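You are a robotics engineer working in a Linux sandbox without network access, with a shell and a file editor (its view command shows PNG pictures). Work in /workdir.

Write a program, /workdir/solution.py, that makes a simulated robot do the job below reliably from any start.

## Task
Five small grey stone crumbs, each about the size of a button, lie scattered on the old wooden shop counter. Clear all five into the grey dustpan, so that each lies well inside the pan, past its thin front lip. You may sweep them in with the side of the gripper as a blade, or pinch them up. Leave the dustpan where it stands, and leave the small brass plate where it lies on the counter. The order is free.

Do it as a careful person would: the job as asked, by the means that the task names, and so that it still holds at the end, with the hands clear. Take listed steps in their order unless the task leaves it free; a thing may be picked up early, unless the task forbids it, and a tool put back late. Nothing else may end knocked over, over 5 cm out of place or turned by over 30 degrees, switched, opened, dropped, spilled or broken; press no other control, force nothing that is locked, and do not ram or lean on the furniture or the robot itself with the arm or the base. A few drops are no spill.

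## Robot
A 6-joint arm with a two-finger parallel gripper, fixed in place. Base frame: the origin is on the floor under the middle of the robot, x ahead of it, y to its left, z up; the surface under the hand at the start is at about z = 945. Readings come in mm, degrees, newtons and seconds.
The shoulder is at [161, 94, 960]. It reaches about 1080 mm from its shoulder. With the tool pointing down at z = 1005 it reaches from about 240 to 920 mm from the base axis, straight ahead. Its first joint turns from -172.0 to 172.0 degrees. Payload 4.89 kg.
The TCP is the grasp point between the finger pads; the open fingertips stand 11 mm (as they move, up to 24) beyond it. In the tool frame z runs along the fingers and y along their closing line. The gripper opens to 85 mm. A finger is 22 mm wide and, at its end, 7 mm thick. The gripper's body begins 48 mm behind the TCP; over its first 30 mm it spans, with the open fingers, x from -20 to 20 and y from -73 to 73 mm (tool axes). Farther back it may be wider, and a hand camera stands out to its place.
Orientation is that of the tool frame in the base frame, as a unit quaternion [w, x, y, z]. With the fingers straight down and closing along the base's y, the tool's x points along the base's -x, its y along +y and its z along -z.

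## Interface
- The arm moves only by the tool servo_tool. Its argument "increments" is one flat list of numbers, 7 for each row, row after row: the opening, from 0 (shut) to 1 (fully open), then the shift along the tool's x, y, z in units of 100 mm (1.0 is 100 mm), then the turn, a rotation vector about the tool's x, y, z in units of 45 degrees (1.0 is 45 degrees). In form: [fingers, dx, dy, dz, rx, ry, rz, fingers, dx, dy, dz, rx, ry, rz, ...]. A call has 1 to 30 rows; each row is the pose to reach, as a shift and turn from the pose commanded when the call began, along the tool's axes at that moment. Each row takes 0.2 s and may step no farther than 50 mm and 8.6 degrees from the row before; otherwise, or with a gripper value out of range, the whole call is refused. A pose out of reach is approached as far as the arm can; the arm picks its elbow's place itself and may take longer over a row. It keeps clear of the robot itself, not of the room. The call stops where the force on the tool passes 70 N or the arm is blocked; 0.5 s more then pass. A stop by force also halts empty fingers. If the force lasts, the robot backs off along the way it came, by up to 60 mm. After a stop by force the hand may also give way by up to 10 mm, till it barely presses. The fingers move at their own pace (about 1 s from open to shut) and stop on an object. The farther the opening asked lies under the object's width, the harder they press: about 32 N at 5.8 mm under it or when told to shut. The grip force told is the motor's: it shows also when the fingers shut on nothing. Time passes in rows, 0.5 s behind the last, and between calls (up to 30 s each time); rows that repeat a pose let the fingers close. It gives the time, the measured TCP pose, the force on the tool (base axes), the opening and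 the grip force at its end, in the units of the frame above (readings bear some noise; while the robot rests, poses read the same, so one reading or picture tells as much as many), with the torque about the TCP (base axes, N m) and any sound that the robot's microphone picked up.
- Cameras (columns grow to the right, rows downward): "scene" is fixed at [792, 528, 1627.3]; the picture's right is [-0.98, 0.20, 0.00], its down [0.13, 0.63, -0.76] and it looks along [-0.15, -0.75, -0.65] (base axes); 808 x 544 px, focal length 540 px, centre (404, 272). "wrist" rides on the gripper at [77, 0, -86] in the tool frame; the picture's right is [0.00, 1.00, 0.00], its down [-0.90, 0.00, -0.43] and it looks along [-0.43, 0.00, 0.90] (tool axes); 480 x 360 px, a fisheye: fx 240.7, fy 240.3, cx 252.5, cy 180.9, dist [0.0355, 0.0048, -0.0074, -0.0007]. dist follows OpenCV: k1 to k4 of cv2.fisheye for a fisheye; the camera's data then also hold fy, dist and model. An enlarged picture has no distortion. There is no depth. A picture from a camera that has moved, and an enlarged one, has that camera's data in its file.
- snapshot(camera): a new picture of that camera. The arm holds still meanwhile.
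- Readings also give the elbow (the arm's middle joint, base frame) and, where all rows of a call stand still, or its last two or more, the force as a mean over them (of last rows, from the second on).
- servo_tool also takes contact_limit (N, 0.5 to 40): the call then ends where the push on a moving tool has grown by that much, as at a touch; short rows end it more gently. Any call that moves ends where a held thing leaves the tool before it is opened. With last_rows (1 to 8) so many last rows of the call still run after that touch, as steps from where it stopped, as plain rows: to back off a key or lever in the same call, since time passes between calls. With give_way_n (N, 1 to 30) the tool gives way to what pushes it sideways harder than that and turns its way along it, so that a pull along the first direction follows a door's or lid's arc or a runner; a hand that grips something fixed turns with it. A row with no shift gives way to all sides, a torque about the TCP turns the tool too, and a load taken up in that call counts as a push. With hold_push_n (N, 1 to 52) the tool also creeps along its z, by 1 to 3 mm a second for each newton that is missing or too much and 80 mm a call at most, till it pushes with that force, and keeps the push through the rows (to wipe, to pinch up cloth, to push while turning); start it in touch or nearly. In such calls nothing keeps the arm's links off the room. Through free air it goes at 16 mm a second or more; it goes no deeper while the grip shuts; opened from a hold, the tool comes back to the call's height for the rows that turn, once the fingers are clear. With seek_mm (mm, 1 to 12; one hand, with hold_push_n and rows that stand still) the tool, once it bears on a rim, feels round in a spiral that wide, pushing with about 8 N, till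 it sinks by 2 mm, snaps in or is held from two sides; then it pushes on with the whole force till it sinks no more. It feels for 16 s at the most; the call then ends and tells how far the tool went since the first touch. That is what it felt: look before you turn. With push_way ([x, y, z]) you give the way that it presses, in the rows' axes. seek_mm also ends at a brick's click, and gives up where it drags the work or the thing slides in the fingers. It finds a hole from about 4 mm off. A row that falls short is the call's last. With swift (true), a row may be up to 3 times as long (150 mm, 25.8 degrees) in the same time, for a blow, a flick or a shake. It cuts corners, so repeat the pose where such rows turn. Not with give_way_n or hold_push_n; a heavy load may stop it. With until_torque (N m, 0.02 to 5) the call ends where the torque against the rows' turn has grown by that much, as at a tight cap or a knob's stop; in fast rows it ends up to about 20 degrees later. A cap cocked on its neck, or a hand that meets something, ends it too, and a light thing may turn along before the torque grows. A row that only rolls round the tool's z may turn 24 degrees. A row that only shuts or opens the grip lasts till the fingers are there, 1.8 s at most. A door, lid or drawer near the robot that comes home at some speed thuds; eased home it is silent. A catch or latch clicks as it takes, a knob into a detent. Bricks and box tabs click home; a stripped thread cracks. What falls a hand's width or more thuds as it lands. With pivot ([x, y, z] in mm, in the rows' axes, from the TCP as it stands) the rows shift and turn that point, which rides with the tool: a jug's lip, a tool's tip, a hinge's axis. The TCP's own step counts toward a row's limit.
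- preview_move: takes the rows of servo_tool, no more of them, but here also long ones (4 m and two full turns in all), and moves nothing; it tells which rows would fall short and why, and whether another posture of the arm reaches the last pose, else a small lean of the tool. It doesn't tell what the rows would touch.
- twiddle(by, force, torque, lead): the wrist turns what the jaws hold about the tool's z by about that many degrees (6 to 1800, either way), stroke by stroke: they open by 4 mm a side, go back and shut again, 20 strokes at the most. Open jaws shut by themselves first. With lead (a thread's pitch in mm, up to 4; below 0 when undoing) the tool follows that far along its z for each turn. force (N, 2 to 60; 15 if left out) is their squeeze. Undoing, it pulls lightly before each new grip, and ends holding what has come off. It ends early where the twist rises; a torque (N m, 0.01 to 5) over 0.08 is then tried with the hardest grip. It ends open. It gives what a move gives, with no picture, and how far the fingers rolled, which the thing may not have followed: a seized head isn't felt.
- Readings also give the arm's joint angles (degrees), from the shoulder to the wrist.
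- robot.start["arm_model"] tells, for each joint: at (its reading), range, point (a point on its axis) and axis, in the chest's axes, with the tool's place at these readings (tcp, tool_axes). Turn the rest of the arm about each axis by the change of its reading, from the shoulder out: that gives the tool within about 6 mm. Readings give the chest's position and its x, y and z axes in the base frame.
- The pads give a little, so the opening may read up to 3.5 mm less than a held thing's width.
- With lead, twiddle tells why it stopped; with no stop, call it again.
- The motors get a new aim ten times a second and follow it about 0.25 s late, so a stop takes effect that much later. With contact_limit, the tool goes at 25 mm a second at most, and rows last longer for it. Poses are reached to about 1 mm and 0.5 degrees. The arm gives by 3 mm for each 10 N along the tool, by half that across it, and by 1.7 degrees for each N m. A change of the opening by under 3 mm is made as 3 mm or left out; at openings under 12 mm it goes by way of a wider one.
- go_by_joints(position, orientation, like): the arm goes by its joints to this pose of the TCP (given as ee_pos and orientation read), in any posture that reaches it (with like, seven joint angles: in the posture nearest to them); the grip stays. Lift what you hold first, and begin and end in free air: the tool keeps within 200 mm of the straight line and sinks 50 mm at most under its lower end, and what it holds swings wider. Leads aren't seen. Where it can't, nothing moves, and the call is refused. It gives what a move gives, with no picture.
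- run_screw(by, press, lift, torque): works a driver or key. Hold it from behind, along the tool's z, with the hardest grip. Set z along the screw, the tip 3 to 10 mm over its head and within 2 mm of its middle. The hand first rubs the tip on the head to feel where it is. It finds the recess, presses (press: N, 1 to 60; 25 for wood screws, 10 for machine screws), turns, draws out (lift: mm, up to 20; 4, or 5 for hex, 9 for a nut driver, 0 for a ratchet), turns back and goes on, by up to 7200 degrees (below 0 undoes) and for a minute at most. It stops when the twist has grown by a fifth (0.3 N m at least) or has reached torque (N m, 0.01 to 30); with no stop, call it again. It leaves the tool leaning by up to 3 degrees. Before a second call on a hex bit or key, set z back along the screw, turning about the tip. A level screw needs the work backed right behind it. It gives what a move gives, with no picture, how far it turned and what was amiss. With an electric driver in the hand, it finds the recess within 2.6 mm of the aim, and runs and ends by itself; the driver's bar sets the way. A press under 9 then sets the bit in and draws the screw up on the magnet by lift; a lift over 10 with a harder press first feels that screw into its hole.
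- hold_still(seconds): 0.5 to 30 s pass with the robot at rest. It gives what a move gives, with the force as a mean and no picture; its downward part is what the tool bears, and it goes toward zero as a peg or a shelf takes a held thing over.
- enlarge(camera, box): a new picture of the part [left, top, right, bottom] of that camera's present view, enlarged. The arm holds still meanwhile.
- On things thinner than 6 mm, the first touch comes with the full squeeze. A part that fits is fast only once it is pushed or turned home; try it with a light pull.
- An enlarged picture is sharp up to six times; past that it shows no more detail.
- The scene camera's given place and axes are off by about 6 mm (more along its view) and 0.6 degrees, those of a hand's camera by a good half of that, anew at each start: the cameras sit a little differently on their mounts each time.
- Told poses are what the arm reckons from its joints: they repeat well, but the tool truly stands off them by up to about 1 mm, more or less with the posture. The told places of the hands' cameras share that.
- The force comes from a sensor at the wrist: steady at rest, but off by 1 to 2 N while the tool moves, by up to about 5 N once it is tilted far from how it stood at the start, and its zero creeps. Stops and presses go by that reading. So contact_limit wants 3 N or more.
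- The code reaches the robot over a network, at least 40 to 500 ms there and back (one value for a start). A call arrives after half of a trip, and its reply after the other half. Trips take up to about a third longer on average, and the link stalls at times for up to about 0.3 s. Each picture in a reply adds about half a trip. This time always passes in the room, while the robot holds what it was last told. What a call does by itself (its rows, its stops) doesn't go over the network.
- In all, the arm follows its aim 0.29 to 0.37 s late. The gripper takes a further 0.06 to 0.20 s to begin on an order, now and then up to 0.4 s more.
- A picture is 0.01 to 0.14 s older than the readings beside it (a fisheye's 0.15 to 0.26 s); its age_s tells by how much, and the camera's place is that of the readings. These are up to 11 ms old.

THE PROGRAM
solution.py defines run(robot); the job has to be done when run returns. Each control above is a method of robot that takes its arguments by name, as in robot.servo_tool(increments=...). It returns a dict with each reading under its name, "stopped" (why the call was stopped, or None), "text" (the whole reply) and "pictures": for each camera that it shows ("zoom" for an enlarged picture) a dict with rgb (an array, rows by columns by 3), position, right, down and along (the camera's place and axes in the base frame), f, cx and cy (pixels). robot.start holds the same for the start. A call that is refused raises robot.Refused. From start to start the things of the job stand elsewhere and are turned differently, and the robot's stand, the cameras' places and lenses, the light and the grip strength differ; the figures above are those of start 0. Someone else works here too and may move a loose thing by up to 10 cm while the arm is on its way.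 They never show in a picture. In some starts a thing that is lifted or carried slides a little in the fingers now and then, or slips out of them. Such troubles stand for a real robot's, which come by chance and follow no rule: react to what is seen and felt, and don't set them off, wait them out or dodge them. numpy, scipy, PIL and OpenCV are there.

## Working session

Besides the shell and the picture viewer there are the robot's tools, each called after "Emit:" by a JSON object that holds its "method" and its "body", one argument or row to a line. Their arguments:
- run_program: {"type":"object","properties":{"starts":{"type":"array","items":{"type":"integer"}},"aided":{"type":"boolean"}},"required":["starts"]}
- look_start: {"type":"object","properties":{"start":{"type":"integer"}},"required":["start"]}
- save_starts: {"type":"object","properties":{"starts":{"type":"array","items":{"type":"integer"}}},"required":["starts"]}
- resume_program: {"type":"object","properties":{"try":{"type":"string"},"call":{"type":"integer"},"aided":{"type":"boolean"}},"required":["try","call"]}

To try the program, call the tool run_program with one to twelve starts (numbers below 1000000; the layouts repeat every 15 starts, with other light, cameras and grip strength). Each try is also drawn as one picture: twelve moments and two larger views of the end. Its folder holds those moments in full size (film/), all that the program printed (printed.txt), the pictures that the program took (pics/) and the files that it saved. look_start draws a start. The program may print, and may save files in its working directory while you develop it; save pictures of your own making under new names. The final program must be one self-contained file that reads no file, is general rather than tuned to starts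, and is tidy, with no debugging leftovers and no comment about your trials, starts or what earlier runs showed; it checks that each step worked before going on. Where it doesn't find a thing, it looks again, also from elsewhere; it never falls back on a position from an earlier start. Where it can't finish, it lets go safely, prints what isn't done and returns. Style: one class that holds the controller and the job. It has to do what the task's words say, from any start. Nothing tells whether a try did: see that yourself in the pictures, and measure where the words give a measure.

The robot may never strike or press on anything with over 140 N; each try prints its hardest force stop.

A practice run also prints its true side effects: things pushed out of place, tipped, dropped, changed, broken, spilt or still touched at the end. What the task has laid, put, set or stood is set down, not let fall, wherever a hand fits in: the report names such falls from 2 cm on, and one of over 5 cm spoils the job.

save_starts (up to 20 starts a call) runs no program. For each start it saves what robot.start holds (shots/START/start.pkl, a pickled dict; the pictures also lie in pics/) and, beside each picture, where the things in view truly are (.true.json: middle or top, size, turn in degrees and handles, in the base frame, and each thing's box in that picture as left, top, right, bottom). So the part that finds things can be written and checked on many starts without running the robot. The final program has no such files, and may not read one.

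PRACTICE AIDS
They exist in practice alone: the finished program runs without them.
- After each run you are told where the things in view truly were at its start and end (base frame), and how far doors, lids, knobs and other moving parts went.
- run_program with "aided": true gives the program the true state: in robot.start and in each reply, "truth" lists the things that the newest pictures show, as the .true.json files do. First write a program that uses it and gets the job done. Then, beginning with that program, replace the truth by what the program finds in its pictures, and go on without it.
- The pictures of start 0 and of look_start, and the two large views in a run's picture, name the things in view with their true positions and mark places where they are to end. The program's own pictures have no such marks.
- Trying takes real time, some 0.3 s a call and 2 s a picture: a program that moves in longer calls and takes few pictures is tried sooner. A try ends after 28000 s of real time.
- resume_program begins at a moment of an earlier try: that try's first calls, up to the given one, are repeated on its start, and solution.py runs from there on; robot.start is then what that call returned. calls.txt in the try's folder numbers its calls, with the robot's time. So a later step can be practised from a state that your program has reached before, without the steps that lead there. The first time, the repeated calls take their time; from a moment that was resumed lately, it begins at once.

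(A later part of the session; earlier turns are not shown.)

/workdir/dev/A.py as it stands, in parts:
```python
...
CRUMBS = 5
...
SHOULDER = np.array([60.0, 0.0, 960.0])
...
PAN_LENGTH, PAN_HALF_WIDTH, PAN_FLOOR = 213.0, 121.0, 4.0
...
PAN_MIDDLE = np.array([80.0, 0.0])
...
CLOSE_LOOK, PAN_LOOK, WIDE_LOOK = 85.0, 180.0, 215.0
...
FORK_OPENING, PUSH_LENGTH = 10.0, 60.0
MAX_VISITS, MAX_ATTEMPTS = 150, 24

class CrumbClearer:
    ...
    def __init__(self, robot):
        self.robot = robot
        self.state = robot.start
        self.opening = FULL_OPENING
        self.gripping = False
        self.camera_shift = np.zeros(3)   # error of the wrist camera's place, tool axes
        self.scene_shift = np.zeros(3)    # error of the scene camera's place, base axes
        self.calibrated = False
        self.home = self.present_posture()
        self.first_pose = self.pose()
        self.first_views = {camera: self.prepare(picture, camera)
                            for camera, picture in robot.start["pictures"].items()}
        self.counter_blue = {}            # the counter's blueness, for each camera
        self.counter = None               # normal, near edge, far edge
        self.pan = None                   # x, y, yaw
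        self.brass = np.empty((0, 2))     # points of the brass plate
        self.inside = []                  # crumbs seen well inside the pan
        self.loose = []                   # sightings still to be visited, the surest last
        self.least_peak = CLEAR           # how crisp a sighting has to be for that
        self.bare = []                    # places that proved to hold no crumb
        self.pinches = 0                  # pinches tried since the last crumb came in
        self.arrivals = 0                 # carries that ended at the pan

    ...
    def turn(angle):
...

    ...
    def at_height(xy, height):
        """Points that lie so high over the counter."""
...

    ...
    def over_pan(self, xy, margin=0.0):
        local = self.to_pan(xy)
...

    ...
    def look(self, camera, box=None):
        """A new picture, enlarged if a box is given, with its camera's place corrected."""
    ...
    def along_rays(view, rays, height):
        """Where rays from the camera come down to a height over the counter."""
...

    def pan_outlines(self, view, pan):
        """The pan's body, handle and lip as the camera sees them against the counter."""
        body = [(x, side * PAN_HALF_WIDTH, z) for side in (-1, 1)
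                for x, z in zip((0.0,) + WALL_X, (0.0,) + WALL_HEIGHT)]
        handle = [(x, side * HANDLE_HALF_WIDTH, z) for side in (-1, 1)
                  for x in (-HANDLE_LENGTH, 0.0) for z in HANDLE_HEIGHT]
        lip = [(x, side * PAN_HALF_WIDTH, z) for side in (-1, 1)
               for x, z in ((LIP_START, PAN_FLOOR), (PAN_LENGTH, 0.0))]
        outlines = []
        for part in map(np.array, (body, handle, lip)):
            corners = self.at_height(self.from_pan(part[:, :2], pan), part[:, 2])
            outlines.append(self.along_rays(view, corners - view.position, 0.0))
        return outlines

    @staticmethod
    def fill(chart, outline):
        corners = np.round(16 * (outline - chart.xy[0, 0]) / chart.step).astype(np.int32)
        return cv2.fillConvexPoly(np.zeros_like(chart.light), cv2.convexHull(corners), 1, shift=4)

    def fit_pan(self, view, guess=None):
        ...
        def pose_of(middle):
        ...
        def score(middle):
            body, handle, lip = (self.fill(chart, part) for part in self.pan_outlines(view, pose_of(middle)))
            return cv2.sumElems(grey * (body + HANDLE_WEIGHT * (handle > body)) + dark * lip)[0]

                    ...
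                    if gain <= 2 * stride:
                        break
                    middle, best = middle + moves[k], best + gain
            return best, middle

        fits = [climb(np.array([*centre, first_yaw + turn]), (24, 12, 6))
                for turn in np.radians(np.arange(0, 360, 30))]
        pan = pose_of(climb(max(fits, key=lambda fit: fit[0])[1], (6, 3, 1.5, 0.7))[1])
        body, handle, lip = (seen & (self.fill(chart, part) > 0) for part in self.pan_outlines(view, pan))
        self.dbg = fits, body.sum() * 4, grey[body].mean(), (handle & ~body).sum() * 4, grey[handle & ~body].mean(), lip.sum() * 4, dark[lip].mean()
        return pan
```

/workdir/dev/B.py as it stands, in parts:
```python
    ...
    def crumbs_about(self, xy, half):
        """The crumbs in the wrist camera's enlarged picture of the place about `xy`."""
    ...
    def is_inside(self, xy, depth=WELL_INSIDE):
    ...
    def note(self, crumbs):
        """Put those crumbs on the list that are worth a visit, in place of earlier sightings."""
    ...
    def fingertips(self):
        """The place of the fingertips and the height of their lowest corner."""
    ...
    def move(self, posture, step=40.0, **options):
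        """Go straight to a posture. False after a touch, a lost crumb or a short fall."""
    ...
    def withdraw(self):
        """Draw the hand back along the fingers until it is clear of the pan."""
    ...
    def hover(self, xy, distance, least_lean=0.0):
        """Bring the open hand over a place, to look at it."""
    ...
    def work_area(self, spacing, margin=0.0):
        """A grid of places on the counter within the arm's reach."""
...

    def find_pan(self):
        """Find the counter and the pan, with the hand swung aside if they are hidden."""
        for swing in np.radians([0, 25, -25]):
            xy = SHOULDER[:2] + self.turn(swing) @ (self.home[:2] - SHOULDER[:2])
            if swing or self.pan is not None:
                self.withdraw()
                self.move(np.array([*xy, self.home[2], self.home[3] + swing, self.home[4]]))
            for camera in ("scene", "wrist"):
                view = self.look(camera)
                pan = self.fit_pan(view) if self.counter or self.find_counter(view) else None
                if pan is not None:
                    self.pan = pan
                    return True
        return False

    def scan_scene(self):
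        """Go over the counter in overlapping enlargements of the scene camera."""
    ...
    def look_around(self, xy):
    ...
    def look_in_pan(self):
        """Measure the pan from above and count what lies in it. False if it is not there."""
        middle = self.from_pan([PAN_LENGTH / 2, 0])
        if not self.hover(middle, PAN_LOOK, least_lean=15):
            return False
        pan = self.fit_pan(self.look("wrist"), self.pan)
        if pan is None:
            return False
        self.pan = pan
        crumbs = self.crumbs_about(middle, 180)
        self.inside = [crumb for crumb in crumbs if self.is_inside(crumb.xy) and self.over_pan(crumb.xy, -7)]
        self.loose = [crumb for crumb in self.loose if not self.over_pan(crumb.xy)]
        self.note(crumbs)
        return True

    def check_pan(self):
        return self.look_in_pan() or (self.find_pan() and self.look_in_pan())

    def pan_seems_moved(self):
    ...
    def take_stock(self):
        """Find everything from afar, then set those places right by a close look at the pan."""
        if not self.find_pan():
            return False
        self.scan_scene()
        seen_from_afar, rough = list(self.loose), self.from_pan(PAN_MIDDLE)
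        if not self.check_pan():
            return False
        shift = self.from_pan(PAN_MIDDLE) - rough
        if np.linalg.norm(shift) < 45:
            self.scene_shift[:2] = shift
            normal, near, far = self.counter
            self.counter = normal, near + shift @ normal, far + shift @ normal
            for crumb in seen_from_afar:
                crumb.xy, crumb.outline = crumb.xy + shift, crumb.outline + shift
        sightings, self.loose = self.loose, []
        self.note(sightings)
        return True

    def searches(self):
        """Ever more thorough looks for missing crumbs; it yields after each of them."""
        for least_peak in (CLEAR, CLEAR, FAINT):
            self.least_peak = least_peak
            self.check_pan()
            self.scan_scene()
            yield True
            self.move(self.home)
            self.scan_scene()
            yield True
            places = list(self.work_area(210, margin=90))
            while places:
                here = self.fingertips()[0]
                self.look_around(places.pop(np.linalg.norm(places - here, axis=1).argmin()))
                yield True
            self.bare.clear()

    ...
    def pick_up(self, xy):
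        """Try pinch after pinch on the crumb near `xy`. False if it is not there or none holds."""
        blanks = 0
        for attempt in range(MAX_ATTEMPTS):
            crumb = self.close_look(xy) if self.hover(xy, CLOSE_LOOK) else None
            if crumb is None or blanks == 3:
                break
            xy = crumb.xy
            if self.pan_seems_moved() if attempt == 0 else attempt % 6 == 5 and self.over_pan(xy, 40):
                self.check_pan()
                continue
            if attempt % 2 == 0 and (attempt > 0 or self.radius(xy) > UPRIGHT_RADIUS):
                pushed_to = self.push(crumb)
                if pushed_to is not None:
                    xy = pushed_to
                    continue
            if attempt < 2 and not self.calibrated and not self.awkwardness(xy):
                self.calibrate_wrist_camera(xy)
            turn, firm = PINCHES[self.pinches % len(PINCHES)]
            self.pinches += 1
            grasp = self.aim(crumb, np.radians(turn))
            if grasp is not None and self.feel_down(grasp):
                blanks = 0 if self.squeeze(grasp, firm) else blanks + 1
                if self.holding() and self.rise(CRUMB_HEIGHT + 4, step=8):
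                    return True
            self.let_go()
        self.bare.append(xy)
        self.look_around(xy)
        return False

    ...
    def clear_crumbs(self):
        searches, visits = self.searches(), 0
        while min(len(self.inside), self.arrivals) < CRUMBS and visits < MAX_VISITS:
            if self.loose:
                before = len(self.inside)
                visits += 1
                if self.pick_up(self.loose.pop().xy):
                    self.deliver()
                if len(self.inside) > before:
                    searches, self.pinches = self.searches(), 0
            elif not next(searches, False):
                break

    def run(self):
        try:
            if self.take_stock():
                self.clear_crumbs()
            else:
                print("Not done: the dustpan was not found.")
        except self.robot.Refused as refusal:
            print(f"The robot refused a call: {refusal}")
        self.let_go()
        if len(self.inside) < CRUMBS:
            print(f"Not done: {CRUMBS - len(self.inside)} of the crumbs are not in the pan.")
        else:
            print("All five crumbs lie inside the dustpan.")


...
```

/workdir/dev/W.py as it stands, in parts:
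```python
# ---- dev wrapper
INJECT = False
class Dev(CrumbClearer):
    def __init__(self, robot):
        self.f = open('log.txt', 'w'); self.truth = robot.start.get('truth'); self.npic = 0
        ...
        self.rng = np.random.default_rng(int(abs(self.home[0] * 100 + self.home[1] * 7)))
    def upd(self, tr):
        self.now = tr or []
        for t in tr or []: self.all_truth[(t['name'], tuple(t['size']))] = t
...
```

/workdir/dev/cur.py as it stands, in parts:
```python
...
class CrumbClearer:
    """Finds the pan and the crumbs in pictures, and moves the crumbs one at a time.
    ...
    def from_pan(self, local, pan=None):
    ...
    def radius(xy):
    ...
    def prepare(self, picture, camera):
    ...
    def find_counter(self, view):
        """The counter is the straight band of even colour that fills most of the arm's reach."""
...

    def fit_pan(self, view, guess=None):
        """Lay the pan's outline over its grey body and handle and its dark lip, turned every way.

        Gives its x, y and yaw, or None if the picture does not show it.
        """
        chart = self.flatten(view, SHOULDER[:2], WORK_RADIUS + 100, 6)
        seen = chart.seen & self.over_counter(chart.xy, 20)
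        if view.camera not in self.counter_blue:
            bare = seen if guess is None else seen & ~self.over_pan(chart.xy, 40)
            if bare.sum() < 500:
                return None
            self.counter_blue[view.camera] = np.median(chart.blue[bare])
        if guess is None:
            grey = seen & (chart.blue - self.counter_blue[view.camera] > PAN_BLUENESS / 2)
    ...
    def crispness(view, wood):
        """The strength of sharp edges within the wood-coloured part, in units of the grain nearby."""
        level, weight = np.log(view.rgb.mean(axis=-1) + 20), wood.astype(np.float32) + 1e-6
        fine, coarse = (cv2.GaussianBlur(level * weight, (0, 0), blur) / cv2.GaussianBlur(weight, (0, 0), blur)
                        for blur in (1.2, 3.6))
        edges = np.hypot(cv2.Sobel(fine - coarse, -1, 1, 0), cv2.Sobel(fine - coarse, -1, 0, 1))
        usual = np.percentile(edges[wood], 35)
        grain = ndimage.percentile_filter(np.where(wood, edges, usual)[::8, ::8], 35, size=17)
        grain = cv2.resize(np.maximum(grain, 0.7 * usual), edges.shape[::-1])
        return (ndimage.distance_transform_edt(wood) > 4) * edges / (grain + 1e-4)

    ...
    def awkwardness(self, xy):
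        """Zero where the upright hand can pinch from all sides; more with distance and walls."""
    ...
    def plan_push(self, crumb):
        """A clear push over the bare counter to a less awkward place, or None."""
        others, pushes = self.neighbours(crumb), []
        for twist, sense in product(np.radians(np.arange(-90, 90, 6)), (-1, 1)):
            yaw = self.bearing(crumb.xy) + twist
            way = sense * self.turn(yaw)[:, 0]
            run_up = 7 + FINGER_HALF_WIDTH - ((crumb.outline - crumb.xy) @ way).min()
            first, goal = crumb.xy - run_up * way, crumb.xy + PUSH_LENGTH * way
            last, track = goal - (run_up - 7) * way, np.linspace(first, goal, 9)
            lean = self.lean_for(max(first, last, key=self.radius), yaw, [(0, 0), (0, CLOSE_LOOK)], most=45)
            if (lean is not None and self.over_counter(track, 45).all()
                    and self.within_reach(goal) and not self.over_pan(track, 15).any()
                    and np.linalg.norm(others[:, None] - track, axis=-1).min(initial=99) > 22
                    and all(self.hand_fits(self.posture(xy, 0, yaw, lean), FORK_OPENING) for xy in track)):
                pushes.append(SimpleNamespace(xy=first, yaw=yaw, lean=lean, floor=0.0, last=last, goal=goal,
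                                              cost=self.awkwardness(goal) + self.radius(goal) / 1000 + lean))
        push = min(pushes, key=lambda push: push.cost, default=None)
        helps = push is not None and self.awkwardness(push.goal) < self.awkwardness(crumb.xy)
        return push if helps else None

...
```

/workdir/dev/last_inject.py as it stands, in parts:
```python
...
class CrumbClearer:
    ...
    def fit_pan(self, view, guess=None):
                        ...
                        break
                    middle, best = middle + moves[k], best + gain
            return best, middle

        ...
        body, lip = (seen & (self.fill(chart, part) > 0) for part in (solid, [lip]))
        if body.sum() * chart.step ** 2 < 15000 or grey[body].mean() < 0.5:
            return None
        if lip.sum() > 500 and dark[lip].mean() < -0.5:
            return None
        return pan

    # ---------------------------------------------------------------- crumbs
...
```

```bash
cd /workdir; cat > dev/t8.py <<'E'
import sys,time,warnings,re; sys.path.insert(0,'dev'); warnings.simplefilter('ignore')
from common import *
from types import SimpleNamespace
from scipy.spatial.transform import Rotation
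from multiprocessing import Pool
import cur as S
def load(f):
    p=json.load(open(f[:-4]+'.json')); p={k:(np.array(v) if isinstance(v,list) else v) for k,v in p.items()}
    p['rgb']=cv2.imread(f)[...,::-1].copy(); return p
def state(p):
    C=np.array([[0,1,0],[-.9,0,-.43],[-.43,0,.9]]); C/=np.linalg.norm(C,axis=1,keepdims=True)
    R=Rotation.from_matrix(np.array([p['right'],p['down'],p['along']]).T@C)
    x,y,z,w=R.as_quat()
    return dict(ee_pos=p['position']-R.apply([77,0,-86]),orientation=[w,x,y,z],width=85,gripper_force=0,elbow=[18.9,54.1,1380.])
def one(d):
    out=[]
    w0=load(d+'/pics/000_wrist.png'); st=state(w0); st['pictures']=dict(wrist=w0,scene=load(d+'/pics/000_scene.png'))
    j=S.CrumbClearer(SimpleNamespace(start=st)); v=j.first_views['scene']; j.find_counter(v); j.pan=j.fit_pan(v)
    if j.pan is None: return []
    for f in sorted(glob.glob(d+'/pics/*_wrist.png'))[1:8]:
        p=load(f); j.state=state(p); v=j.prepare(p,'wrist')
        q=j.fit_pan(v,j.pan)
        if q is None: out.append((f,None)); continue
        fits,*dd=j.dbg
        best=max(f[0] for f in fits); other=max([f[0] for f in fits if np.cos(f[1][2]-q[2])<0.8]+[0])
        g=np.array([*j.from_pan([200,30],q),q[2]+np.pi+0.2]); q2=j.fit_pan(v,g)
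        e=np.linalg.norm(q2[:2]-q[:2]) if q2 is not None else 999
        out.append((f,[best-other,*dd,e,np.linalg.norm(q[:2]-j.pan[:2])])); j.pan=q
    return out
if __name__=='__main__':
    ds=[d for p in sys.argv[1:] for d in sorted(glob.glob(p))]
    R=[r for o in Pool(4).map(one,ds) for r in o]
    A=np.array([r[1] for r in R if r[1] is not None],float); np.set_printoptions(suppress=True,precision=2,linewidth=200)
    print(len(R),len(A)); print('marg body g handle g lip dark flipdiff jump'); print(np.nanpercentile(A,[0,2,10,50,90,100],axis=0))
    for f,r in R:
        if r is None or r[0]<3000 or r[2]<0.7 or r[6]<0.6 or r[7]>5 or r[5]<6000 or r[4]<0: print(f,None if r is None else np.array(r))
E
nproc; time python3 dev/t8.py 'runs/021*' 'runs/013*' 'runs/015*' 'runs/016*' 'runs/020*'
```

```text
2
227 177
marg body g handle g lip dark flipdiff jump
[[    0.       0.       0.06     0.       0.13     0.      -0.89     0.05     0.  ]
 [    0.       0.       0.75     0.       0.15     0.       0.83     0.22     0.  ]
 [    0.       0.       0.89     0.       0.18     0.       0.88     0.38     0.  ]
 [ 4660.04 61224.       0.94  1568.       0.58 10376.       0.95     1.       0.99]
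 [ 7674.43 66220.8      0.98  8301.6      0.87 11253.6      0.97   202.24    23.93]
 [ 8065.32 68404.       1.    8900.       1.   11396.       0.99   999.     312.  ]]
runs/021_start130/pics/119_wrist.png [  266.72 12684.       0.97  3076.       0.54     0.        nan     0.73   312.  ]
runs/021_start130/pics/122_wrist.png [ 409.29    0.       nan 1300.      0.58    0.       nan  225.93   11.86]
runs/021_start130/pics/125_wrist.png None
runs/021_start130/pics/128_wrist.png [  0.     0.      nan   0.      nan   0.      nan 202.24   0.  ]
runs/021_start130/pics/148_wrist.png [  169.77 12628.       0.99  3084.       0.55    20.      -0.89     0.62     9.49]
runs/021_start130/pics/152_wrist.png [317.23   0.      nan 904.     0.61   0.      nan 172.37  12.  ]
runs/013_start12/pics/002_wrist.png [ 836.01  904.      1.   3252.      0.99    0.       nan   26.02   71.83]
runs/013_start12/pics/013_wrist.png [ 55.33 312.     0.73   0.      nan   0.      nan 193.54  84.36]
runs/013_start12/pics/015_wrist.png [  0.     0.      nan   0.      nan   0.      nan 202.24   0.  ]
runs/013_start12/pics/026_wrist.png [  2.39  12.     0.8    0.      nan   0.      nan 202.24  65.77]
runs/013_start12/pics/038_wrist.png [  0.     0.      nan   0.      nan   0.      nan 202.24  80.  ]
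runs/013_start12/pics/049_wrist.png [  0.     0.      nan   0.      nan   0.      nan 202.24   0.  ]
runs/013_start12/pics/057_wrist.png [  0.     0.      nan   0.      nan   0.      nan 202.24   0.  ]
runs/013_start13/pics/002_wrist.png None
runs/013_start13/pics/010_wrist.png None
runs/013_start13/pics/013_wrist.png None
runs/013_start13/pics/024_wrist.png None
runs/013_start13/pics/032_wrist.png None
runs/013_start13/pics/043_wrist.png None
runs/013_start13/pics/059_wrist.png None
runs/013_start14/pics/070_wrist.png [  0.     0.      nan   0.      nan   0.      nan 202.24   0.  ]
runs/013_start14/pics/086_wrist.png [  0.     0.      nan   0.      nan   0.      nan 202.24   0.  ]
runs/013_start14/pics/089_wrist.png [  0.     0.      nan   0.      nan   0.      nan 202.24   0.  ]
runs/013_start14/pics/102_wrist.png None
runs/013_start14/pics/112_wrist.png [  0.     0.      nan   0.      nan   0.      nan 202.24   0.  ]
runs/013_start14/pics/123_wrist.png [  0.     0.      nan   0.      nan   0.      nan 202.24   0.  ]
runs/013_start14/pics/140_wrist.png [  0.     0.      nan   0.      nan   0.      nan 202.24   0.  ]
runs/013_start3/pics/002_wrist.png [1028.42    0.       nan 4956.      0.87    0.       nan    9.36   86.93]
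runs/013_start3/pics/015_wrist.png [ 24.09   0.      nan 700.     0.65   0.      nan 202.24   5.86]
runs/013_start3/pics/028_wrist.png [  0.     0.      nan   0.      nan   0.      nan 202.24   0.  ]
runs/013_start3/pics/042_wrist.png [  0.     0.      nan   0.      nan   0.      nan 202.24   0.  ]
runs/013_start3/pics/055_wrist.png [  0.     0.      nan   0.      nan   0.      nan 202.24   0.  ]
runs/013_start3/pics/065_wrist.png [  3.29 224.     0.06   0.      nan   0.      nan 132.98 108.29]
runs/013_start3/pics/074_wrist.png [  31.29 5452.      0.13    0.       nan 4472.      0.79   21.06  146.42]
runs/013_start5/pics/002_wrist.png None
runs/013_start5/pics/011_wrist.png None
runs/013_start5/pics/021_wrist.png None
runs/013_start5/pics/033_wrist.png None
runs/013_start5/pics/049_wrist.png None
runs/013_start5/pics/058_wrist.png None
runs/013_start5/pics/060_wrist.png None
runs/013_start6/pics/002_wrist.png [  0.     0.      nan   0.      nan   0.      nan 202.24   0.  ]
runs/013_start6/pics/015_wrist.png None
runs/013_start6/pics/034_wrist.png None
runs/013_start6/pics/052_wrist.png None
runs/013_start6/pics/070_wrist.png None
runs/013_start6/pics/081_wrist.png None
runs/013_start6/pics/092_wrist.png None
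runs/013_start8/pics/069_wrist.png None
runs/013_start8/pics/080_wrist.png None
runs/013_start8/pics/093_wrist.png None
runs/013_start8/pics/103_wrist.png None
runs/013_start8/pics/114_wrist.png None
runs/013_start8/pics/127_wrist.png None
runs/013_start8/pics/135_wrist.png None
runs/013_start9/pics/002_wrist.png [  0.     0.      nan   0.      nan   0.      nan 202.24   0.  ]
runs/013_start9/pics/013_wrist.png None
runs/013_start9/pics/026_wrist.png [  0.     0.      nan   0.      nan   0.      nan 202.24   0.  ]
runs/013_start9/pics/035_wrist.png [  68.23 1908.      0.98    0.       nan 1888.      0.83  178.27   22.14]
runs/013_start9/pics/050_wrist.png [  1.68 240.     0.76   0.      nan 276.     0.84  48.7  107.34]
runs/013_start9/pics/059_wrist.png [  0.     0.      nan   0.      nan   0.      nan 202.24   0.  ]
runs/013_start9/pics/070_wrist.png [  0.     0.      nan   0.      nan   0.      nan 202.24   0.  ]
runs/015_start0/pics/002_wrist.png [ 164.96    0.       nan 5548.      0.98    0.       nan    4.2   110.98]
runs/015_start0/pics/027_wrist.png [  0.     0.      nan   0.      nan   0.      nan 202.24   0.  ]
runs/015_start0/pics/039_wrist.png [ 517.18    0.       nan 2504.      0.78    0.       nan   22.25   42.82]
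runs/015_start0/pics/052_wrist.png [  0.     0.      nan   0.      nan   0.      nan 202.24  65.02]
runs/015_start0/pics/062_wrist.png [ 866.52    0.       nan 4268.      0.98    0.       nan   18.32   70.88]
runs/015_start0/pics/086_wrist.png [  0.     0.      nan   0.      nan   0.      nan 202.24   0.  ]
runs/015_start0/pics/105_wrist.png [2222.14  808.      1.   5544.      0.98    0.       nan   13.29   40.39]
runs/015_start12/pics/002_wrist.png [ 810.62 1036.      1.   3252.      1.      0.       nan   23.45   70.21]
runs/015_start12/pics/014_wrist.png [  0.   0.  nan   0.  nan   0.  nan 999.   0.]
runs/015_start12/pics/017_wrist.png [  0.     0.      nan   0.      nan   0.      nan 202.24   0.  ]
runs/015_start12/pics/029_wrist.png [  0.     0.      nan   0.      nan   0.      nan 202.24   0.  ]
runs/015_start12/pics/044_wrist.png [  0.     0.      nan   0.      nan   0.      nan 202.24   0.  ]
runs/015_start12/pics/046_wrist.png [  0.     0.      nan   0.      nan   0.      nan 202.24   0.  ]
runs/015_start12/pics/063_wrist.png None
runs/015_start13/pics/002_wrist.png [  0.     0.      nan   0.      nan   0.      nan 202.24   0.  ]
runs/015_start13/pics/015_wrist.png None
runs/015_start13/pics/025_wrist.png None
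runs/015_start13/pics/036_wrist.png None
runs/015_start13/pics/052_wrist.png None
runs/015_start13/pics/069_wrist.png None
runs/015_start13/pics/079_wrist.png None
runs/015_start2/pics/002_wrist.png [  0.     0.      nan   0.      nan   0.      nan 202.24   0.  ]
runs/015_start2/pics/025_wrist.png None
runs/015_start2/pics/036_wrist.png None
runs/015_start2/pics/048_wrist.png None
runs/015_start2/pics/058_wrist.png [  0.     0.      nan   0.      nan   0.      nan 202.24   0.  ]
runs/015_start2/pics/069_wrist.png [  0.     0.      nan   0.      nan   0.      nan 202.24   0.  ]
runs/015_start2/pics/071_wrist.png None
runs/015_start5/pics/002_wrist.png None
runs/015_start5/pics/015_wrist.png None
runs/015_start5/pics/026_wrist.png None
runs/015_start5/pics/043_wrist.png None
runs/015_start5/pics/053_wrist.png None
runs/015_start5/pics/066_wrist.png None
runs/015_start5/pics/068_wrist.png None
runs/015_start8/pics/002_wrist.png None
runs/015_start8/pics/015_wrist.png [  0.     0.      nan   0.      nan   0.      nan 202.24   0.  ]
runs/015_start8/pics/030_wrist.png [  0.     0.      nan   0.      nan   0.      nan 202.24   0.  ]
runs/015_start8/pics/040_wrist.png [  0.     0.      nan   0.      nan   0.      nan 202.24   0.  ]
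runs/015_start8/pics/052_wrist.png None
runs/015_start8/pics/080_wrist.png [  0.     0.      nan   0.      nan   0.      nan 202.24   0.  ]
runs/015_start8/pics/091_wrist.png [  0.   0.  nan   0.  nan   0.  nan 999.   0.]
runs/016_start2/pics/021_wrist.png [ 2897.68 63156.       0.95   116.       0.98 11252.       0.89     0.41    23.81]
runs/016_start2/pics/170_wrist.png [ 2793.59 65492.       0.94   748.       0.83 11188.       0.9      0.41     0.7 ]
runs/016_start2/pics/192_wrist.png [ 2929.27 65932.       0.92  1004.       0.73 11188.       0.89     0.31     0.7 ]
runs/016_start2/pics/238_wrist.png [ 2849.93 66148.       0.9   1116.       0.73 11172.       0.9      0.31     0.7 ]
runs/016_start2/pics/291_wrist.png [ 2854.93 66012.       0.89  1040.       0.74 11168.       0.9      0.49     0.47]
runs/020_start2/pics/021_wrist.png [ 2846.34 62932.       0.95   104.       0.95 11264.       0.89     0.31    23.88]
runs/020_start2/pics/098_wrist.png [ 2824.11 65864.       0.95   908.       0.79 11172.       0.9      0.41     0.7 ]
runs/020_start2/pics/195_wrist.png [ 2772.36 65788.       0.94   932.       0.75 11196.       0.89     0.73     1.7 ]
runs/020_start2/pics/216_wrist.png [ 2977.84 66344.       0.92  1128.       0.72 11160.       0.83     0.41     0.7 ]
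runs/020_start2/pics/242_wrist.png [ 2981.39 66152.       0.92  1052.       0.72 11116.       0.91     0.24     0.68]
runs/020_start2/pics/266_wrist.png [ 2900.95 66016.       0.91   956.       0.77 11164.       0.91     0.24     0.  ]
real	0m43.569s
user	1m20.139s
sys	0m3.445s
```

```bash
cd /workdir; grep -h follow runs/0{16,17,20,21}*/log.txt | awk '{print $3,$4,$5,$6}' | tr -d '[]' | awk '{if($1=="None")n++; else {d=sqrt($1*$1+$2*$2); if(d>15) print d; else s++}} END{print "none",n,"small",s}' | tr '\n' ' '; echo; cat runs/021_start121/printed.txt | head; python3 dev/summ.py 'runs/021*'
```

```text
none 47 small 170 
All five crumbs lie inside the dustpan.
== runs/021_start121
S5 P0 [ CAL True [0.8 1.1 0. ]  30@2L OK] P1 [ 26@-2L 25@-40L 26@56L OK] P2 [ W no] [ W no] [ 28@2L OK] P3 [ 24@-0L 25@-43L OK] P4 [ W push906>839 32@1l4L W push851>785 31@-42L 31@56L OK] P5 
390.8 END inside 5 pics 64  [[50, 61], [52, -1], [88, 35], [50, -59], [100, -14]]
== runs/021_start127
S10 P0 [ CAL True [-3.3 0.8 0. ]  27@2L 28@-43L OK] P1 [ W push878>811 31@-2L OK] P2 [ W push870>802 27@-2L OK] P3 [ 31@-2L OK] P4 [ W no] [ 29@-1L 28@-43L OK] P5 
306.2 END inside 5 pics 57  [[109, 73], [62, 61], [50, 1], [101, 0], [60, -59]]
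== runs/021_start129
S8 P0 [ CAL True [-1.6 -1.8 0. ]  28@0L OK] P1 [ 27@0L0 26@-41L OK] P2 [ 31@2L OK] P3 [ 31@-2L 31@-42L 31@56L 31@1M OK] P4 [ 24@1L OK] P5 
293.4 END inside 5 pics 58  [[61, 59], [109, 45], [51, 2], [99, -15], [62, -59]]
== runs/021_start130
S6 P0 [ W no] [ CAL True [-3.4 1.8 0. ]  30@-0L 31@-42L 31@53L OK] P! [ 26@-1M OK] P! [ 27@35L OK] P! [ 29@-56L 29@48M 27@-20L 29@-43M 30@78L OK] P! [ W push830>763 30@2L OK] P! [ W no] [ W no] [ W no] [ W no] [ W no] [ W no] [ W no] [ W no] P! S0 S0 W [ W no] [ W no] [ W no] [ W no] W [ W no] [ W no] W W W [ W no] W [ W no] [ W no] W W W W [ W no] W W [ W no] [ W no] W [ W no] [ W no] [ W no] [ W no] W W [ W no] [ W no] W [ W no] W W W P! S0 S3 [ W no] [ W no] [ W no] W [ W no] [ W no] [ W no] W [ W no] [ W no] [ W no] W [ W no] [ W no] [ W no] W [ W no] W W W [ W no] W [ W no] [ W no] W W [ W no] [ W no] [ W no] [ W no] [ W no] W [ W no] W W [ W no] W [ W no] W W W W [ W no] [ W no] [ W no] [ W no] [ W no] W P! S4 [ W no] [ W no] [ W no] [ W no] [ W no] [ W no] [ W no] [ W no] [ W no] [ W no] [ W no] [ W no] [ W no] [ W no] [ W no] [ W no] [ W no] [ W no] [ W no] [ W no] [ W no] [ W no] [ W no] [ W no] [ W no] [ W no] [ W no] [ W no] [ W no] [ W no] [ W no] [ W no] [ W no] [ W no] [ W no] [ W no] [ W no] [ W no] S3 [ W no] [ W no] [ W no] [ W no] [ W no] [ W no] [ W no] [ W no] [ W no] [ W no] [ W no] [ W no] [ W no] [ W no] [ W no] [ W no] [ W no] [ W no] [ W no] [ W no] [ W no] [ W no] [ W no] [ W no] [ W no] [ W no] [ W no] [ W no] [ W no] [ W no] [ W no] [ W no] [ W no] [ W no] [ W no] [ W no] [ W no] [ W no] [ W no] [ W no] [ W no] [ W no] [ W no] [ W no] [ W no] [ W no] [ W no] [ W no] [ W no] [ W no] 
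1391.4 END inside 0 pics 566  []
== runs/021_start131
S9 P0 [ W no] [ CAL True [2. 4.1 0. ]  29@-0L0 W no] [ W push848>782 25@-44L 25@57L 24@2M OK] P1 [ 29@-0L OK] P2 [ 31@-1L 30@-42L 30@54L OK] P3 [ W push851>784 32@-8L OK] P4 [ 28@1L 29@-42L OK] P5 
366.2 END inside 5 pics 67  [[59, 59], [99, 31], [60, -4], [109, -31], [63, -63]]
== runs/021_start138
S9 P0 [ CAL True [-3.8 2.1 0. ]  24@1L OK] P1 [ 27@2L OK] P2 [ 31@-0L 31@-41L OK] P3 [ 28@-0L OK] P4 [ W no] [ 30@2L OK] P5 
201.9 END inside 5 pics 53  [[50, -58], [47, -2], [50, 60], [91, 30], [99, -30]]
== runs/021_start143
S6 P0 [ CAL True [3. 0.9 0. ]  29@1L OK] P1 [ 29@2L 30@-41L OK] P2 [ 25@1L OK] P3 [ W push839>772 33@-1L OK] P4 [ 32@2L 32@-42L OK] P5 
247.7 END inside 5 pics 56  [[91, -32], [50, -61], [99, 17], [49, 1], [51, 60]]
== runs/021_start144
S7 P0 [ W no] [ CAL True [-4.6 0.3 0. ]  27@1L 25@-42L OK] P1 [ 27@-2L OK] P2 [ 30@-2L 29@-43L 30@55L 30@-0M 30@34L 29@-56L 30@47M OK] P3 [ W no] [ 30@-1L OK] P4 [ 23@0L OK] P5 
403.8 END inside 5 pics 69  [[61, 60], [110, 47], [52, 3], [101, -13], [63, -57]]
```

```bash
cd /workdir; python3 - <<'E'
import re,glob,numpy as np
for f in sorted(glob.glob('runs/02[01]*/log.txt')+glob.glob('runs/01[4-7]*/log.txt')):
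    if '130' in f: continue
    L=open(f).read().split('\n'); out=[]; inj=False
    for i,l in enumerate(L):
        m=re.search(r'FETCH \[\s*(-?[\d.]+)\s+(-?[\d.]+)\s*\]',l)
        if not m: continue
        xy=np.array(m.groups(),float)
        for k in L[i+1:i+4]:
            if ' see 95' in k:
                c=[(np.hypot(int(a)-xy[0],int(b)-xy[1]),int(p)) for a,b,p in re.findall(r'\((-?\d+),(-?\d+) p(\d+)',k)]
                if c and 30<min(c)[0]: out.append('%s:%d(p%d)'%(l.split()[0],*min(c)))
                break
    if out: print(f[5:-8],*out[:6])
E
```

```text
016_start0 252.1:72(p33)
017_start3 7.9:77(p36) 420.1:73(p33) 423.8:111(p13)
017_start4 93.5:81(p24)
020_start12 1246.5:84(p33)
020_start3 16.0:114(p14) 146.0:74(p41) 1003.7:110(p12)
020_start8 527.8:31(p33) 563.1:98(p70) 732.0:51(p33) 743.5:100(p17) 747.5:93(p33) 751.4:45(p11)
```

```bash
cd /workdir; python3 - <<'E'
s=open('dev/A.py').read()+open('dev/B.py').read()
def rep(a,b):
    global s
    assert s.count(a)==1,(s.count(a),a)
    s=s.replace(a,b)
rep('''        self.dbg = fits, body.sum() * 4, grey[body].mean(), (handle & ~body).sum() * 4, grey[handle & ~body].mean(), lip.sum() * 4, dark[lip].mean()
        return pan
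''','''        if body.sum() * chart.step ** 2 < 15000 or grey[body].mean() < 0.5:
            return None
        if lip.sum() * chart.step ** 2 > 2000 and dark[lip].mean() < 0:
            return None
        return pan
''')
rep('''        body, handle, lip = (seen & (self.fill(chart, part) > 0) for part in self.pan_outlines(view, pan))
''','''        body, _, lip = (seen & (part > 0) for part in self.pan_masks(view, chart, pan))
''')
rep('''            body, handle, lip = (self.fill(chart, part) for part in self.pan_outlines(view, pose_of(middle)))
''','''            body, handle, lip = self.pan_masks(view, chart, pose_of(middle))
''')
rep('''    def pan_outlines(self, view, pan):
        """The pan's body, handle and lip as the camera sees them against the counter."""''','''    def pan_masks(self, view, chart, pan):
        """What the pan's body, handle and lip cover of a map of the counter."""''')
rep('''        outlines = []
        for part in map(np.array, (body, handle, lip)):
            corners = self.at_height(self.from_pan(part[:, :2], pan), part[:, 2])
            outlines.append(self.along_rays(view, corners - view.position, 0.0))
        return outlines

    @staticmethod
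    def fill(chart, outline):
        corners = np.round(16 * (outline - chart.xy[0, 0]) / chart.step).astype(np.int32)
        return cv2.fillConvexPoly(np.zeros_like(chart.light), cv2.convexHull(corners), 1, shift=4)
''','''        masks = []
        for part in map(np.array, (body, handle, lip)):
            corners = self.at_height(self.from_pan(part[:, :2], pan), part[:, 2])
            outline = self.along_rays(view, corners - view.position, 0.0)
            cells = cv2.convexHull(np.round(16 * (outline - chart.xy[0, 0]) / chart.step).astype(np.int32))
            masks.append(cv2.fillConvexPoly(np.zeros_like(chart.light), cells, 1, shift=4))
        return masks
''')
rep('''        self.pan = None                   # x, y, yaw
''','''        self.pan = None                   # x, y, yaw
        self.pan_confirmed = False        # whether the last close look found it there
''')
rep('''    def find_pan(self):
        """Find the counter and the pan, with the hand swung aside if they are hidden."""
        for swing in np.radians([0, 25, -25]):
            xy = SHOULDER[:2] + self.turn(swing) @ (self.home[:2] - SHOULDER[:2])
            if swing or self.pan is not None:
                self.withdraw()
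                self.move(np.array([*xy, self.home[2], self.home[3] + swing, self.home[4]]))
            for camera in ("scene", "wrist"):
                view = self.look(camera)
                pan = self.fit_pan(view) if self.counter or self.find_counter(view) else None
                if pan is not None:
                    self.pan = pan
                    return True
        return False
''','''    def tour(self, spacing, margin):
        """The places of the work area, each time the one nearest to the hand."""
        places = list(self.work_area(spacing, margin))
        while places:
            yield places.pop(np.linalg.norm(places - self.fingertips()[0], axis=1).argmin())

    def overviews(self):
        """Pictures of the counter: from afar, then with the hand swung aside, then from above."""
        for swing in np.radians([0, 25, -25]):
            xy = SHOULDER[:2] + self.turn(swing) @ (self.home[:2] - SHOULDER[:2])
            if swing or self.pan is not None:
                self.withdraw()
                self.move(np.array([*xy, self.home[2], self.home[3] + swing, self.home[4]]))
            yield self.look("scene")
            yield self.look("wrist")
        for xy in self.tour(250, margin=130) if self.counter else []:
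            if self.hover(xy, WIDE_LOOK):
                yield self.look("wrist")

    def pan_sightings(self):
        """Looks for the counter and the pan; it yields whenever a picture shows the pan."""
        for view in self.overviews():
            pan = self.fit_pan(view) if self.counter or self.find_counter(view) else None
            if pan is not None:
                self.pan = pan
                yield view
''')
rep('''        middle = self.from_pan([PAN_LENGTH / 2, 0])
        if not self.hover(middle, PAN_LOOK, least_lean=15):
            return False
        pan = self.fit_pan(self.look("wrist"), self.pan)
        if pan is None:
            return False
        self.pan = pan
        crumbs = self.crumbs_about(middle, 180)
        self.inside = [crumb for crumb in crumbs if self.is_inside(crumb.xy) and self.over_pan(crumb.xy, -7)]
''','''        self.pan_confirmed = False
        for _ in range(3):
            middle = self.from_pan([PAN_LENGTH / 2, 0])
            if not self.hover(middle, PAN_LOOK, least_lean=15):
                return False
            pan = self.fit_pan(self.look("wrist"), self.pan)
            if pan is None:
                return False
            self.pan = pan
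            if np.linalg.norm(self.from_pan([PAN_LENGTH / 2, 0]) - middle) < 45:
                break
        self.pan_confirmed = True
        crumbs = self.crumbs_about(middle, 180)
        self.inside = [crumb for crumb in crumbs
                       if self.is_inside(crumb.xy) and self.over_pan(crumb.xy, -7)]
''')
rep('''        return self.look_in_pan() or (self.find_pan() and self.look_in_pan())
''','''        """Look into the pan, and search for it anew if it is not where it was."""
        return self.look_in_pan() or any(self.look_in_pan() for _ in self.pan_sightings())
''')
rep('''        if not self.find_pan():
            return False
        self.scan_scene()
        seen_from_afar, rough = list(self.loose), self.from_pan(PAN_MIDDLE)
        if not self.check_pan():
            return False
        shift = self.from_pan(PAN_MIDDLE) - rough
        if np.linalg.norm(shift) < 45:
''','''        view = next(self.pan_sightings(), None)
        if view is None:
            return
        self.scan_scene()
        seen_from_afar, rough = list(self.loose), self.pan
        if not self.check_pan():
            return
        shift = self.from_pan(PAN_MIDDLE) - self.from_pan(PAN_MIDDLE, rough)
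        if view.camera == "scene" and np.linalg.norm(shift) < 45 and np.cos(self.pan[2] - rough[2]) > 0.99:
''')
rep('''        self.note(sightings)
        return True
''','''        self.note(sightings)
''')
rep('''            places = list(self.work_area(210, margin=90))
            while places:
                here = self.fingertips()[0]
                self.look_around(places.pop(np.linalg.norm(places - here, axis=1).argmin()))
                yield True
''','''            for xy in self.tour(210, margin=90):
                self.look_around(xy)
                yield True
''')
rep('''            if self.pan_seems_moved() if attempt == 0 else attempt % 6 == 5 and self.over_pan(xy, 40):
                self.check_pan()
                continue
''','''            maybe_nudged = attempt % 6 == 5 and self.over_pan(xy, 40)
            if maybe_nudged or (attempt == 0 and self.pan_seems_moved()):
                if not self.check_pan():
                    return False
                continue
''')
rep('''        while min(len(self.inside), self.arrivals) < CRUMBS and visits < MAX_VISITS:
''','''        while (self.pan_confirmed and visits < MAX_VISITS
               and min(len(self.inside), self.arrivals) < CRUMBS):
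''')
rep('''            if self.take_stock():
                self.clear_crumbs()
            else:
                print("Not done: the dustpan was not found.")
''','''            self.take_stock()
            self.clear_crumbs()
''')
rep('''        if len(self.inside) < CRUMBS:
            print(f"Not done''','''        if not self.pan_confirmed:
            print(f"Not done: the dustpan is not to be found; {len(self.inside)} crumbs were seen in it.")
        elif len(self.inside) < CRUMBS:
            print(f"Not done''')
rep("MAX_VISITS, MAX_ATTEMPTS = 150, 24","MAX_VISITS, MAX_ATTEMPTS = 100, 24")
open('dev/F.py','w').write(s)
E
awk 'length>108{print FILENAME":"FNR": "length}' dev/F.py; python3 -m pyflakes dev/F.py 2>&1 | head; grep -n "scene\"\]\|counter_blue" dev/F.py
```

```text
dev/F.py:353: 111
dev/F.py:754: 109
python3.13: No module named pyflakes
73:        self.counter_blue = {}            # the counter's blueness, for each camera
247:            self.counter_blue[view.camera] = np.median(chart.blue[reach & wood])
273:        if view.camera not in self.counter_blue:
277:            self.counter_blue[view.camera] = np.median(chart.blue[bare])
279:            grey = seen & (chart.blue - self.counter_blue[view.camera] > PAN_BLUENESS / 2)
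288:        blue = chart.blue - self.counter_blue[view.camera]
364:        grey = blue - self.counter_blue[view.camera] > 0.6 * PAN_BLUENESS
386:        blue = self.colours(cv2.GaussianBlur(view.rgb, (0, 0), 2.0))[1] - self.counter_blue[view.camera]
565:        lens = self.first_views["scene"]
```

```bash
cd /workdir; python3 - <<'E'
s=open('dev/F.py').read()
def rep(a,b):
    global s
    assert s.count(a)==1,(s.count(a),a)
    s=s.replace(a,b)
rep('''            yield self.look("scene")
            yield self.look("wrist")
''','''            yield self.look("scene")
''')
rep('''        fine, coarse = (cv2.GaussianBlur(level * weight, (0, 0), blur) / cv2.GaussianBlur(weight, (0, 0), blur)
                        for blur in (1.2, 3.6))
''','''        fine, coarse = (cv2.GaussianBlur(level * weight, (0, 0), blur)
                        / cv2.GaussianBlur(weight, (0, 0), blur) for blur in (1.2, 3.6))
''')
rep('''                pushes.append(SimpleNamespace(xy=first, yaw=yaw, lean=lean, floor=0.0, last=last, goal=goal,
                                              cost=self.awkwardness(goal) + self.radius(goal) / 1000 + lean))
''','''                cost = self.awkwardness(goal) + self.radius(goal) / 1000 + lean
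                pushes.append(SimpleNamespace(xy=first, yaw=yaw, lean=lean, floor=0.0,
                                              last=last, goal=goal, cost=cost))
''')
open('dev/F.py','w').write(s)
w=open('dev/W.py').read()
if 'BLIND' not in w:
    w=w.replace("INJECT = False\n","INJECT = False\nBLIND = False\n")
    w=w.replace("    def upd(self, tr):","    def fit_pan(self, view, guess=None):\n        r = super().fit_pan(view, guess)\n        if BLIND and view.camera == 'scene': r = None\n        if guess is None: self.p('  fit', view.camera, None if r is None else r.round(2))\n        return r\n    def upd(self, tr):")
open('dev/W.py','w').write(w)
E
cat dev/F.py dev/W.py | sed 's/^BLIND = False/BLIND = True/' > solution.py; cp dev/F.py dev/cur.py; python3 dev/t1.py cur | grep -c None; python3 -c "import solution"
```

```text
0
```

Emit:
{"method": "run_program", "body": {
  "starts": [130,2],
  "aided": true
}}

```text
start 130: the program ran to its end; ended at 398 s after 303 calls; force stops 0; side effects: none; picture: runs/023_start130/film.png
truly, at the start (base frame, mm): screed lump middle [368.0, -198.0, 949.0], turned 14.0 degrees; dustpan middle [505.0, -560.0, 977.0], turned -91.0 degrees; screed lump middle [474.0, -208.0, 950.0], turned 162.0 degrees; screed lump middle [536.0, -165.0, 950.0], turned -138.0 degrees; screed lump middle [596.0, -39.0, 950.0], turned -24.0 degrees; screed lump middle [864.0, -201.0, 950.0], turned 61.0 degrees; brass hanger plate middle [407.0, -258.0, 946.0], turned 135.0 degrees
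truly, at the end (base frame, mm): screed lump middle [445.0, -618.0, 953.0], turned -55.0 degrees; dustpan middle [505.0, -560.0, 977.0], turned -91.0 degrees; screed lump middle [506.0, -617.0, 954.0], turned 168.0 degrees; screed lump middle [552.0, -568.0, 954.0], turned 91.0 degrees; screed lump middle [444.0, -564.0, 953.0], turned -56.0 degrees; screed lump middle [500.0, -566.0, 954.0], turned 99.0 degrees
All five crumbs lie inside the dustpan.

start 2: the program ran to its end; ended at 454 s after 295 calls; force stops 0; side effects: none; picture: runs/023_start2/film.png
truly, at the start (base frame, mm): screed lump middle [721.0, -281.0, 949.0], turned 13.0 degrees; dustpan middle [681.0, -572.0, 977.0], turned 97.0 degrees; screed lump middle [552.0, -45.0, 950.0], turned 83.0 degrees; screed lump middle [401.0, -236.0, 950.0], turned -80.0 degrees; screed lump middle [674.0, -148.0, 950.0], turned 141.0 degrees; screed lump middle [836.0, -304.0, 950.0], turned 93.0 degrees
truly, at the end (base frame, mm): screed lump middle [727.0, -561.0, 953.0], turned -37.0 degrees; dustpan middle [681.0, -572.0, 977.0], turned 97.0 degrees; screed lump middle [663.0, -566.0, 953.0], turned -23.0 degrees; screed lump middle [688.0, -518.0, 954.0], turned -47.0 degrees; screed lump middle [606.0, -569.0, 953.0], turned 180.0 degrees; screed lump middle [630.0, -524.0, 954.0], turned 87.0 degrees; brass hanger plate middle [349.0, -315.0, 946.0], turned 135.0 degrees
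All five crumbs lie inside the dustpan.
```

```bash
cd /workdir; python3 dev/summ.py 'runs/023*'; for d in runs/023*; do grep -E "fit|PAN|SCAN" $d/log.txt | head -12 | cut -c1-170; done
```

```text
== runs/023_start130
S0 P0 [ W no] [ W no] [ W no] P0 S1 [ CAL True [-3.3 1.8 0. ]  30@30L OK] P1 P1 S0 S5 [ W no] [ 32@9L 32@-33L 32@62L OK] P2 [ 24@10L OK] P3 [ 29@-9L 29@-51L OK] P4 [ 27@-17L OK] P5 
396.9 END inside 5 pics 137  [[49, -59], [49, -4], [100, -59], [52, 46], [100, 1]]
== runs/023_start2
S0 P0 P0 S4 [ CAL True [-3.4 -2.8 0. ]  29@2L 29@-53L OK] P1 [ 27@-21L OK] P2 [ 24@20L OK] P3 [ 32@20L 32@-16L 32@72L 32@14M OK] P4 [ W no] P4 S0 S5 [ W push834>767 30@54L OK] P5 
452.8 END inside 5 pics 113  [[101, 45], [59, 73], [100, -12], [56, 17], [54, -43]]
  0.0   fit scene None
  2.7   fit scene None
  5.8   fit scene None
  8.3   fit wrist None
 11.1   fit wrist [ 503.92 -517.5     4.71]
 11.1 SCAN 21 
 25.4 PAN True [ 502.23 -516.7     4.72] [-2.5  1.3  1.3] lean 15 inside []
 44.3 PAN True [ 500.73 -515.9     4.72] [-4.   2.1  1.3] lean 15 inside []
 44.3 SCAN 21 (864,-213 p45 34x26 e[  1 -13])
113.1 PAN True [ 504.65 -518.9     4.72] [-0.2 -0.9  1.3] lean 15 inside [[48, -5]]
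115.2 PAN True [ 504.98 -518.1     4.72] [ 0.4 -0.1  1.6] lean 15 inside [[49, -5]]
115.2 SCAN 21 
  0.0   fit scene None
  2.9   fit scene None
  6.4   fit scene None
  9.4   fit wrist None
 12.6   fit wrist None
 15.6   fit wrist None
 18.9   fit wrist [ 680.88 -617.11    1.67]
 18.9 SCAN 15 
 33.3 PAN True [ 686.74 -613.78    1.71] [ 0.1 -0.2  0.7] lean 15 inside []
 36.0 PAN True [ 686.98 -613.14    1.7 ] [0.6 0.5 0.4] lean 15 inside []
 36.0 SCAN 15 (390,-239 p34 34x26 e[-11  -3]) (653,-155 p37 30x24 e[-21  -7]) (698,-281 p39 40x29 e[-23  -1]) (535,-53 p58 33x21 e[-16  -9])
148.8 PAN True [ 689.18 -616.94    1.7 ] [ 2.8 -3.3  0.4] lean 15 inside [[55, 18]]
```

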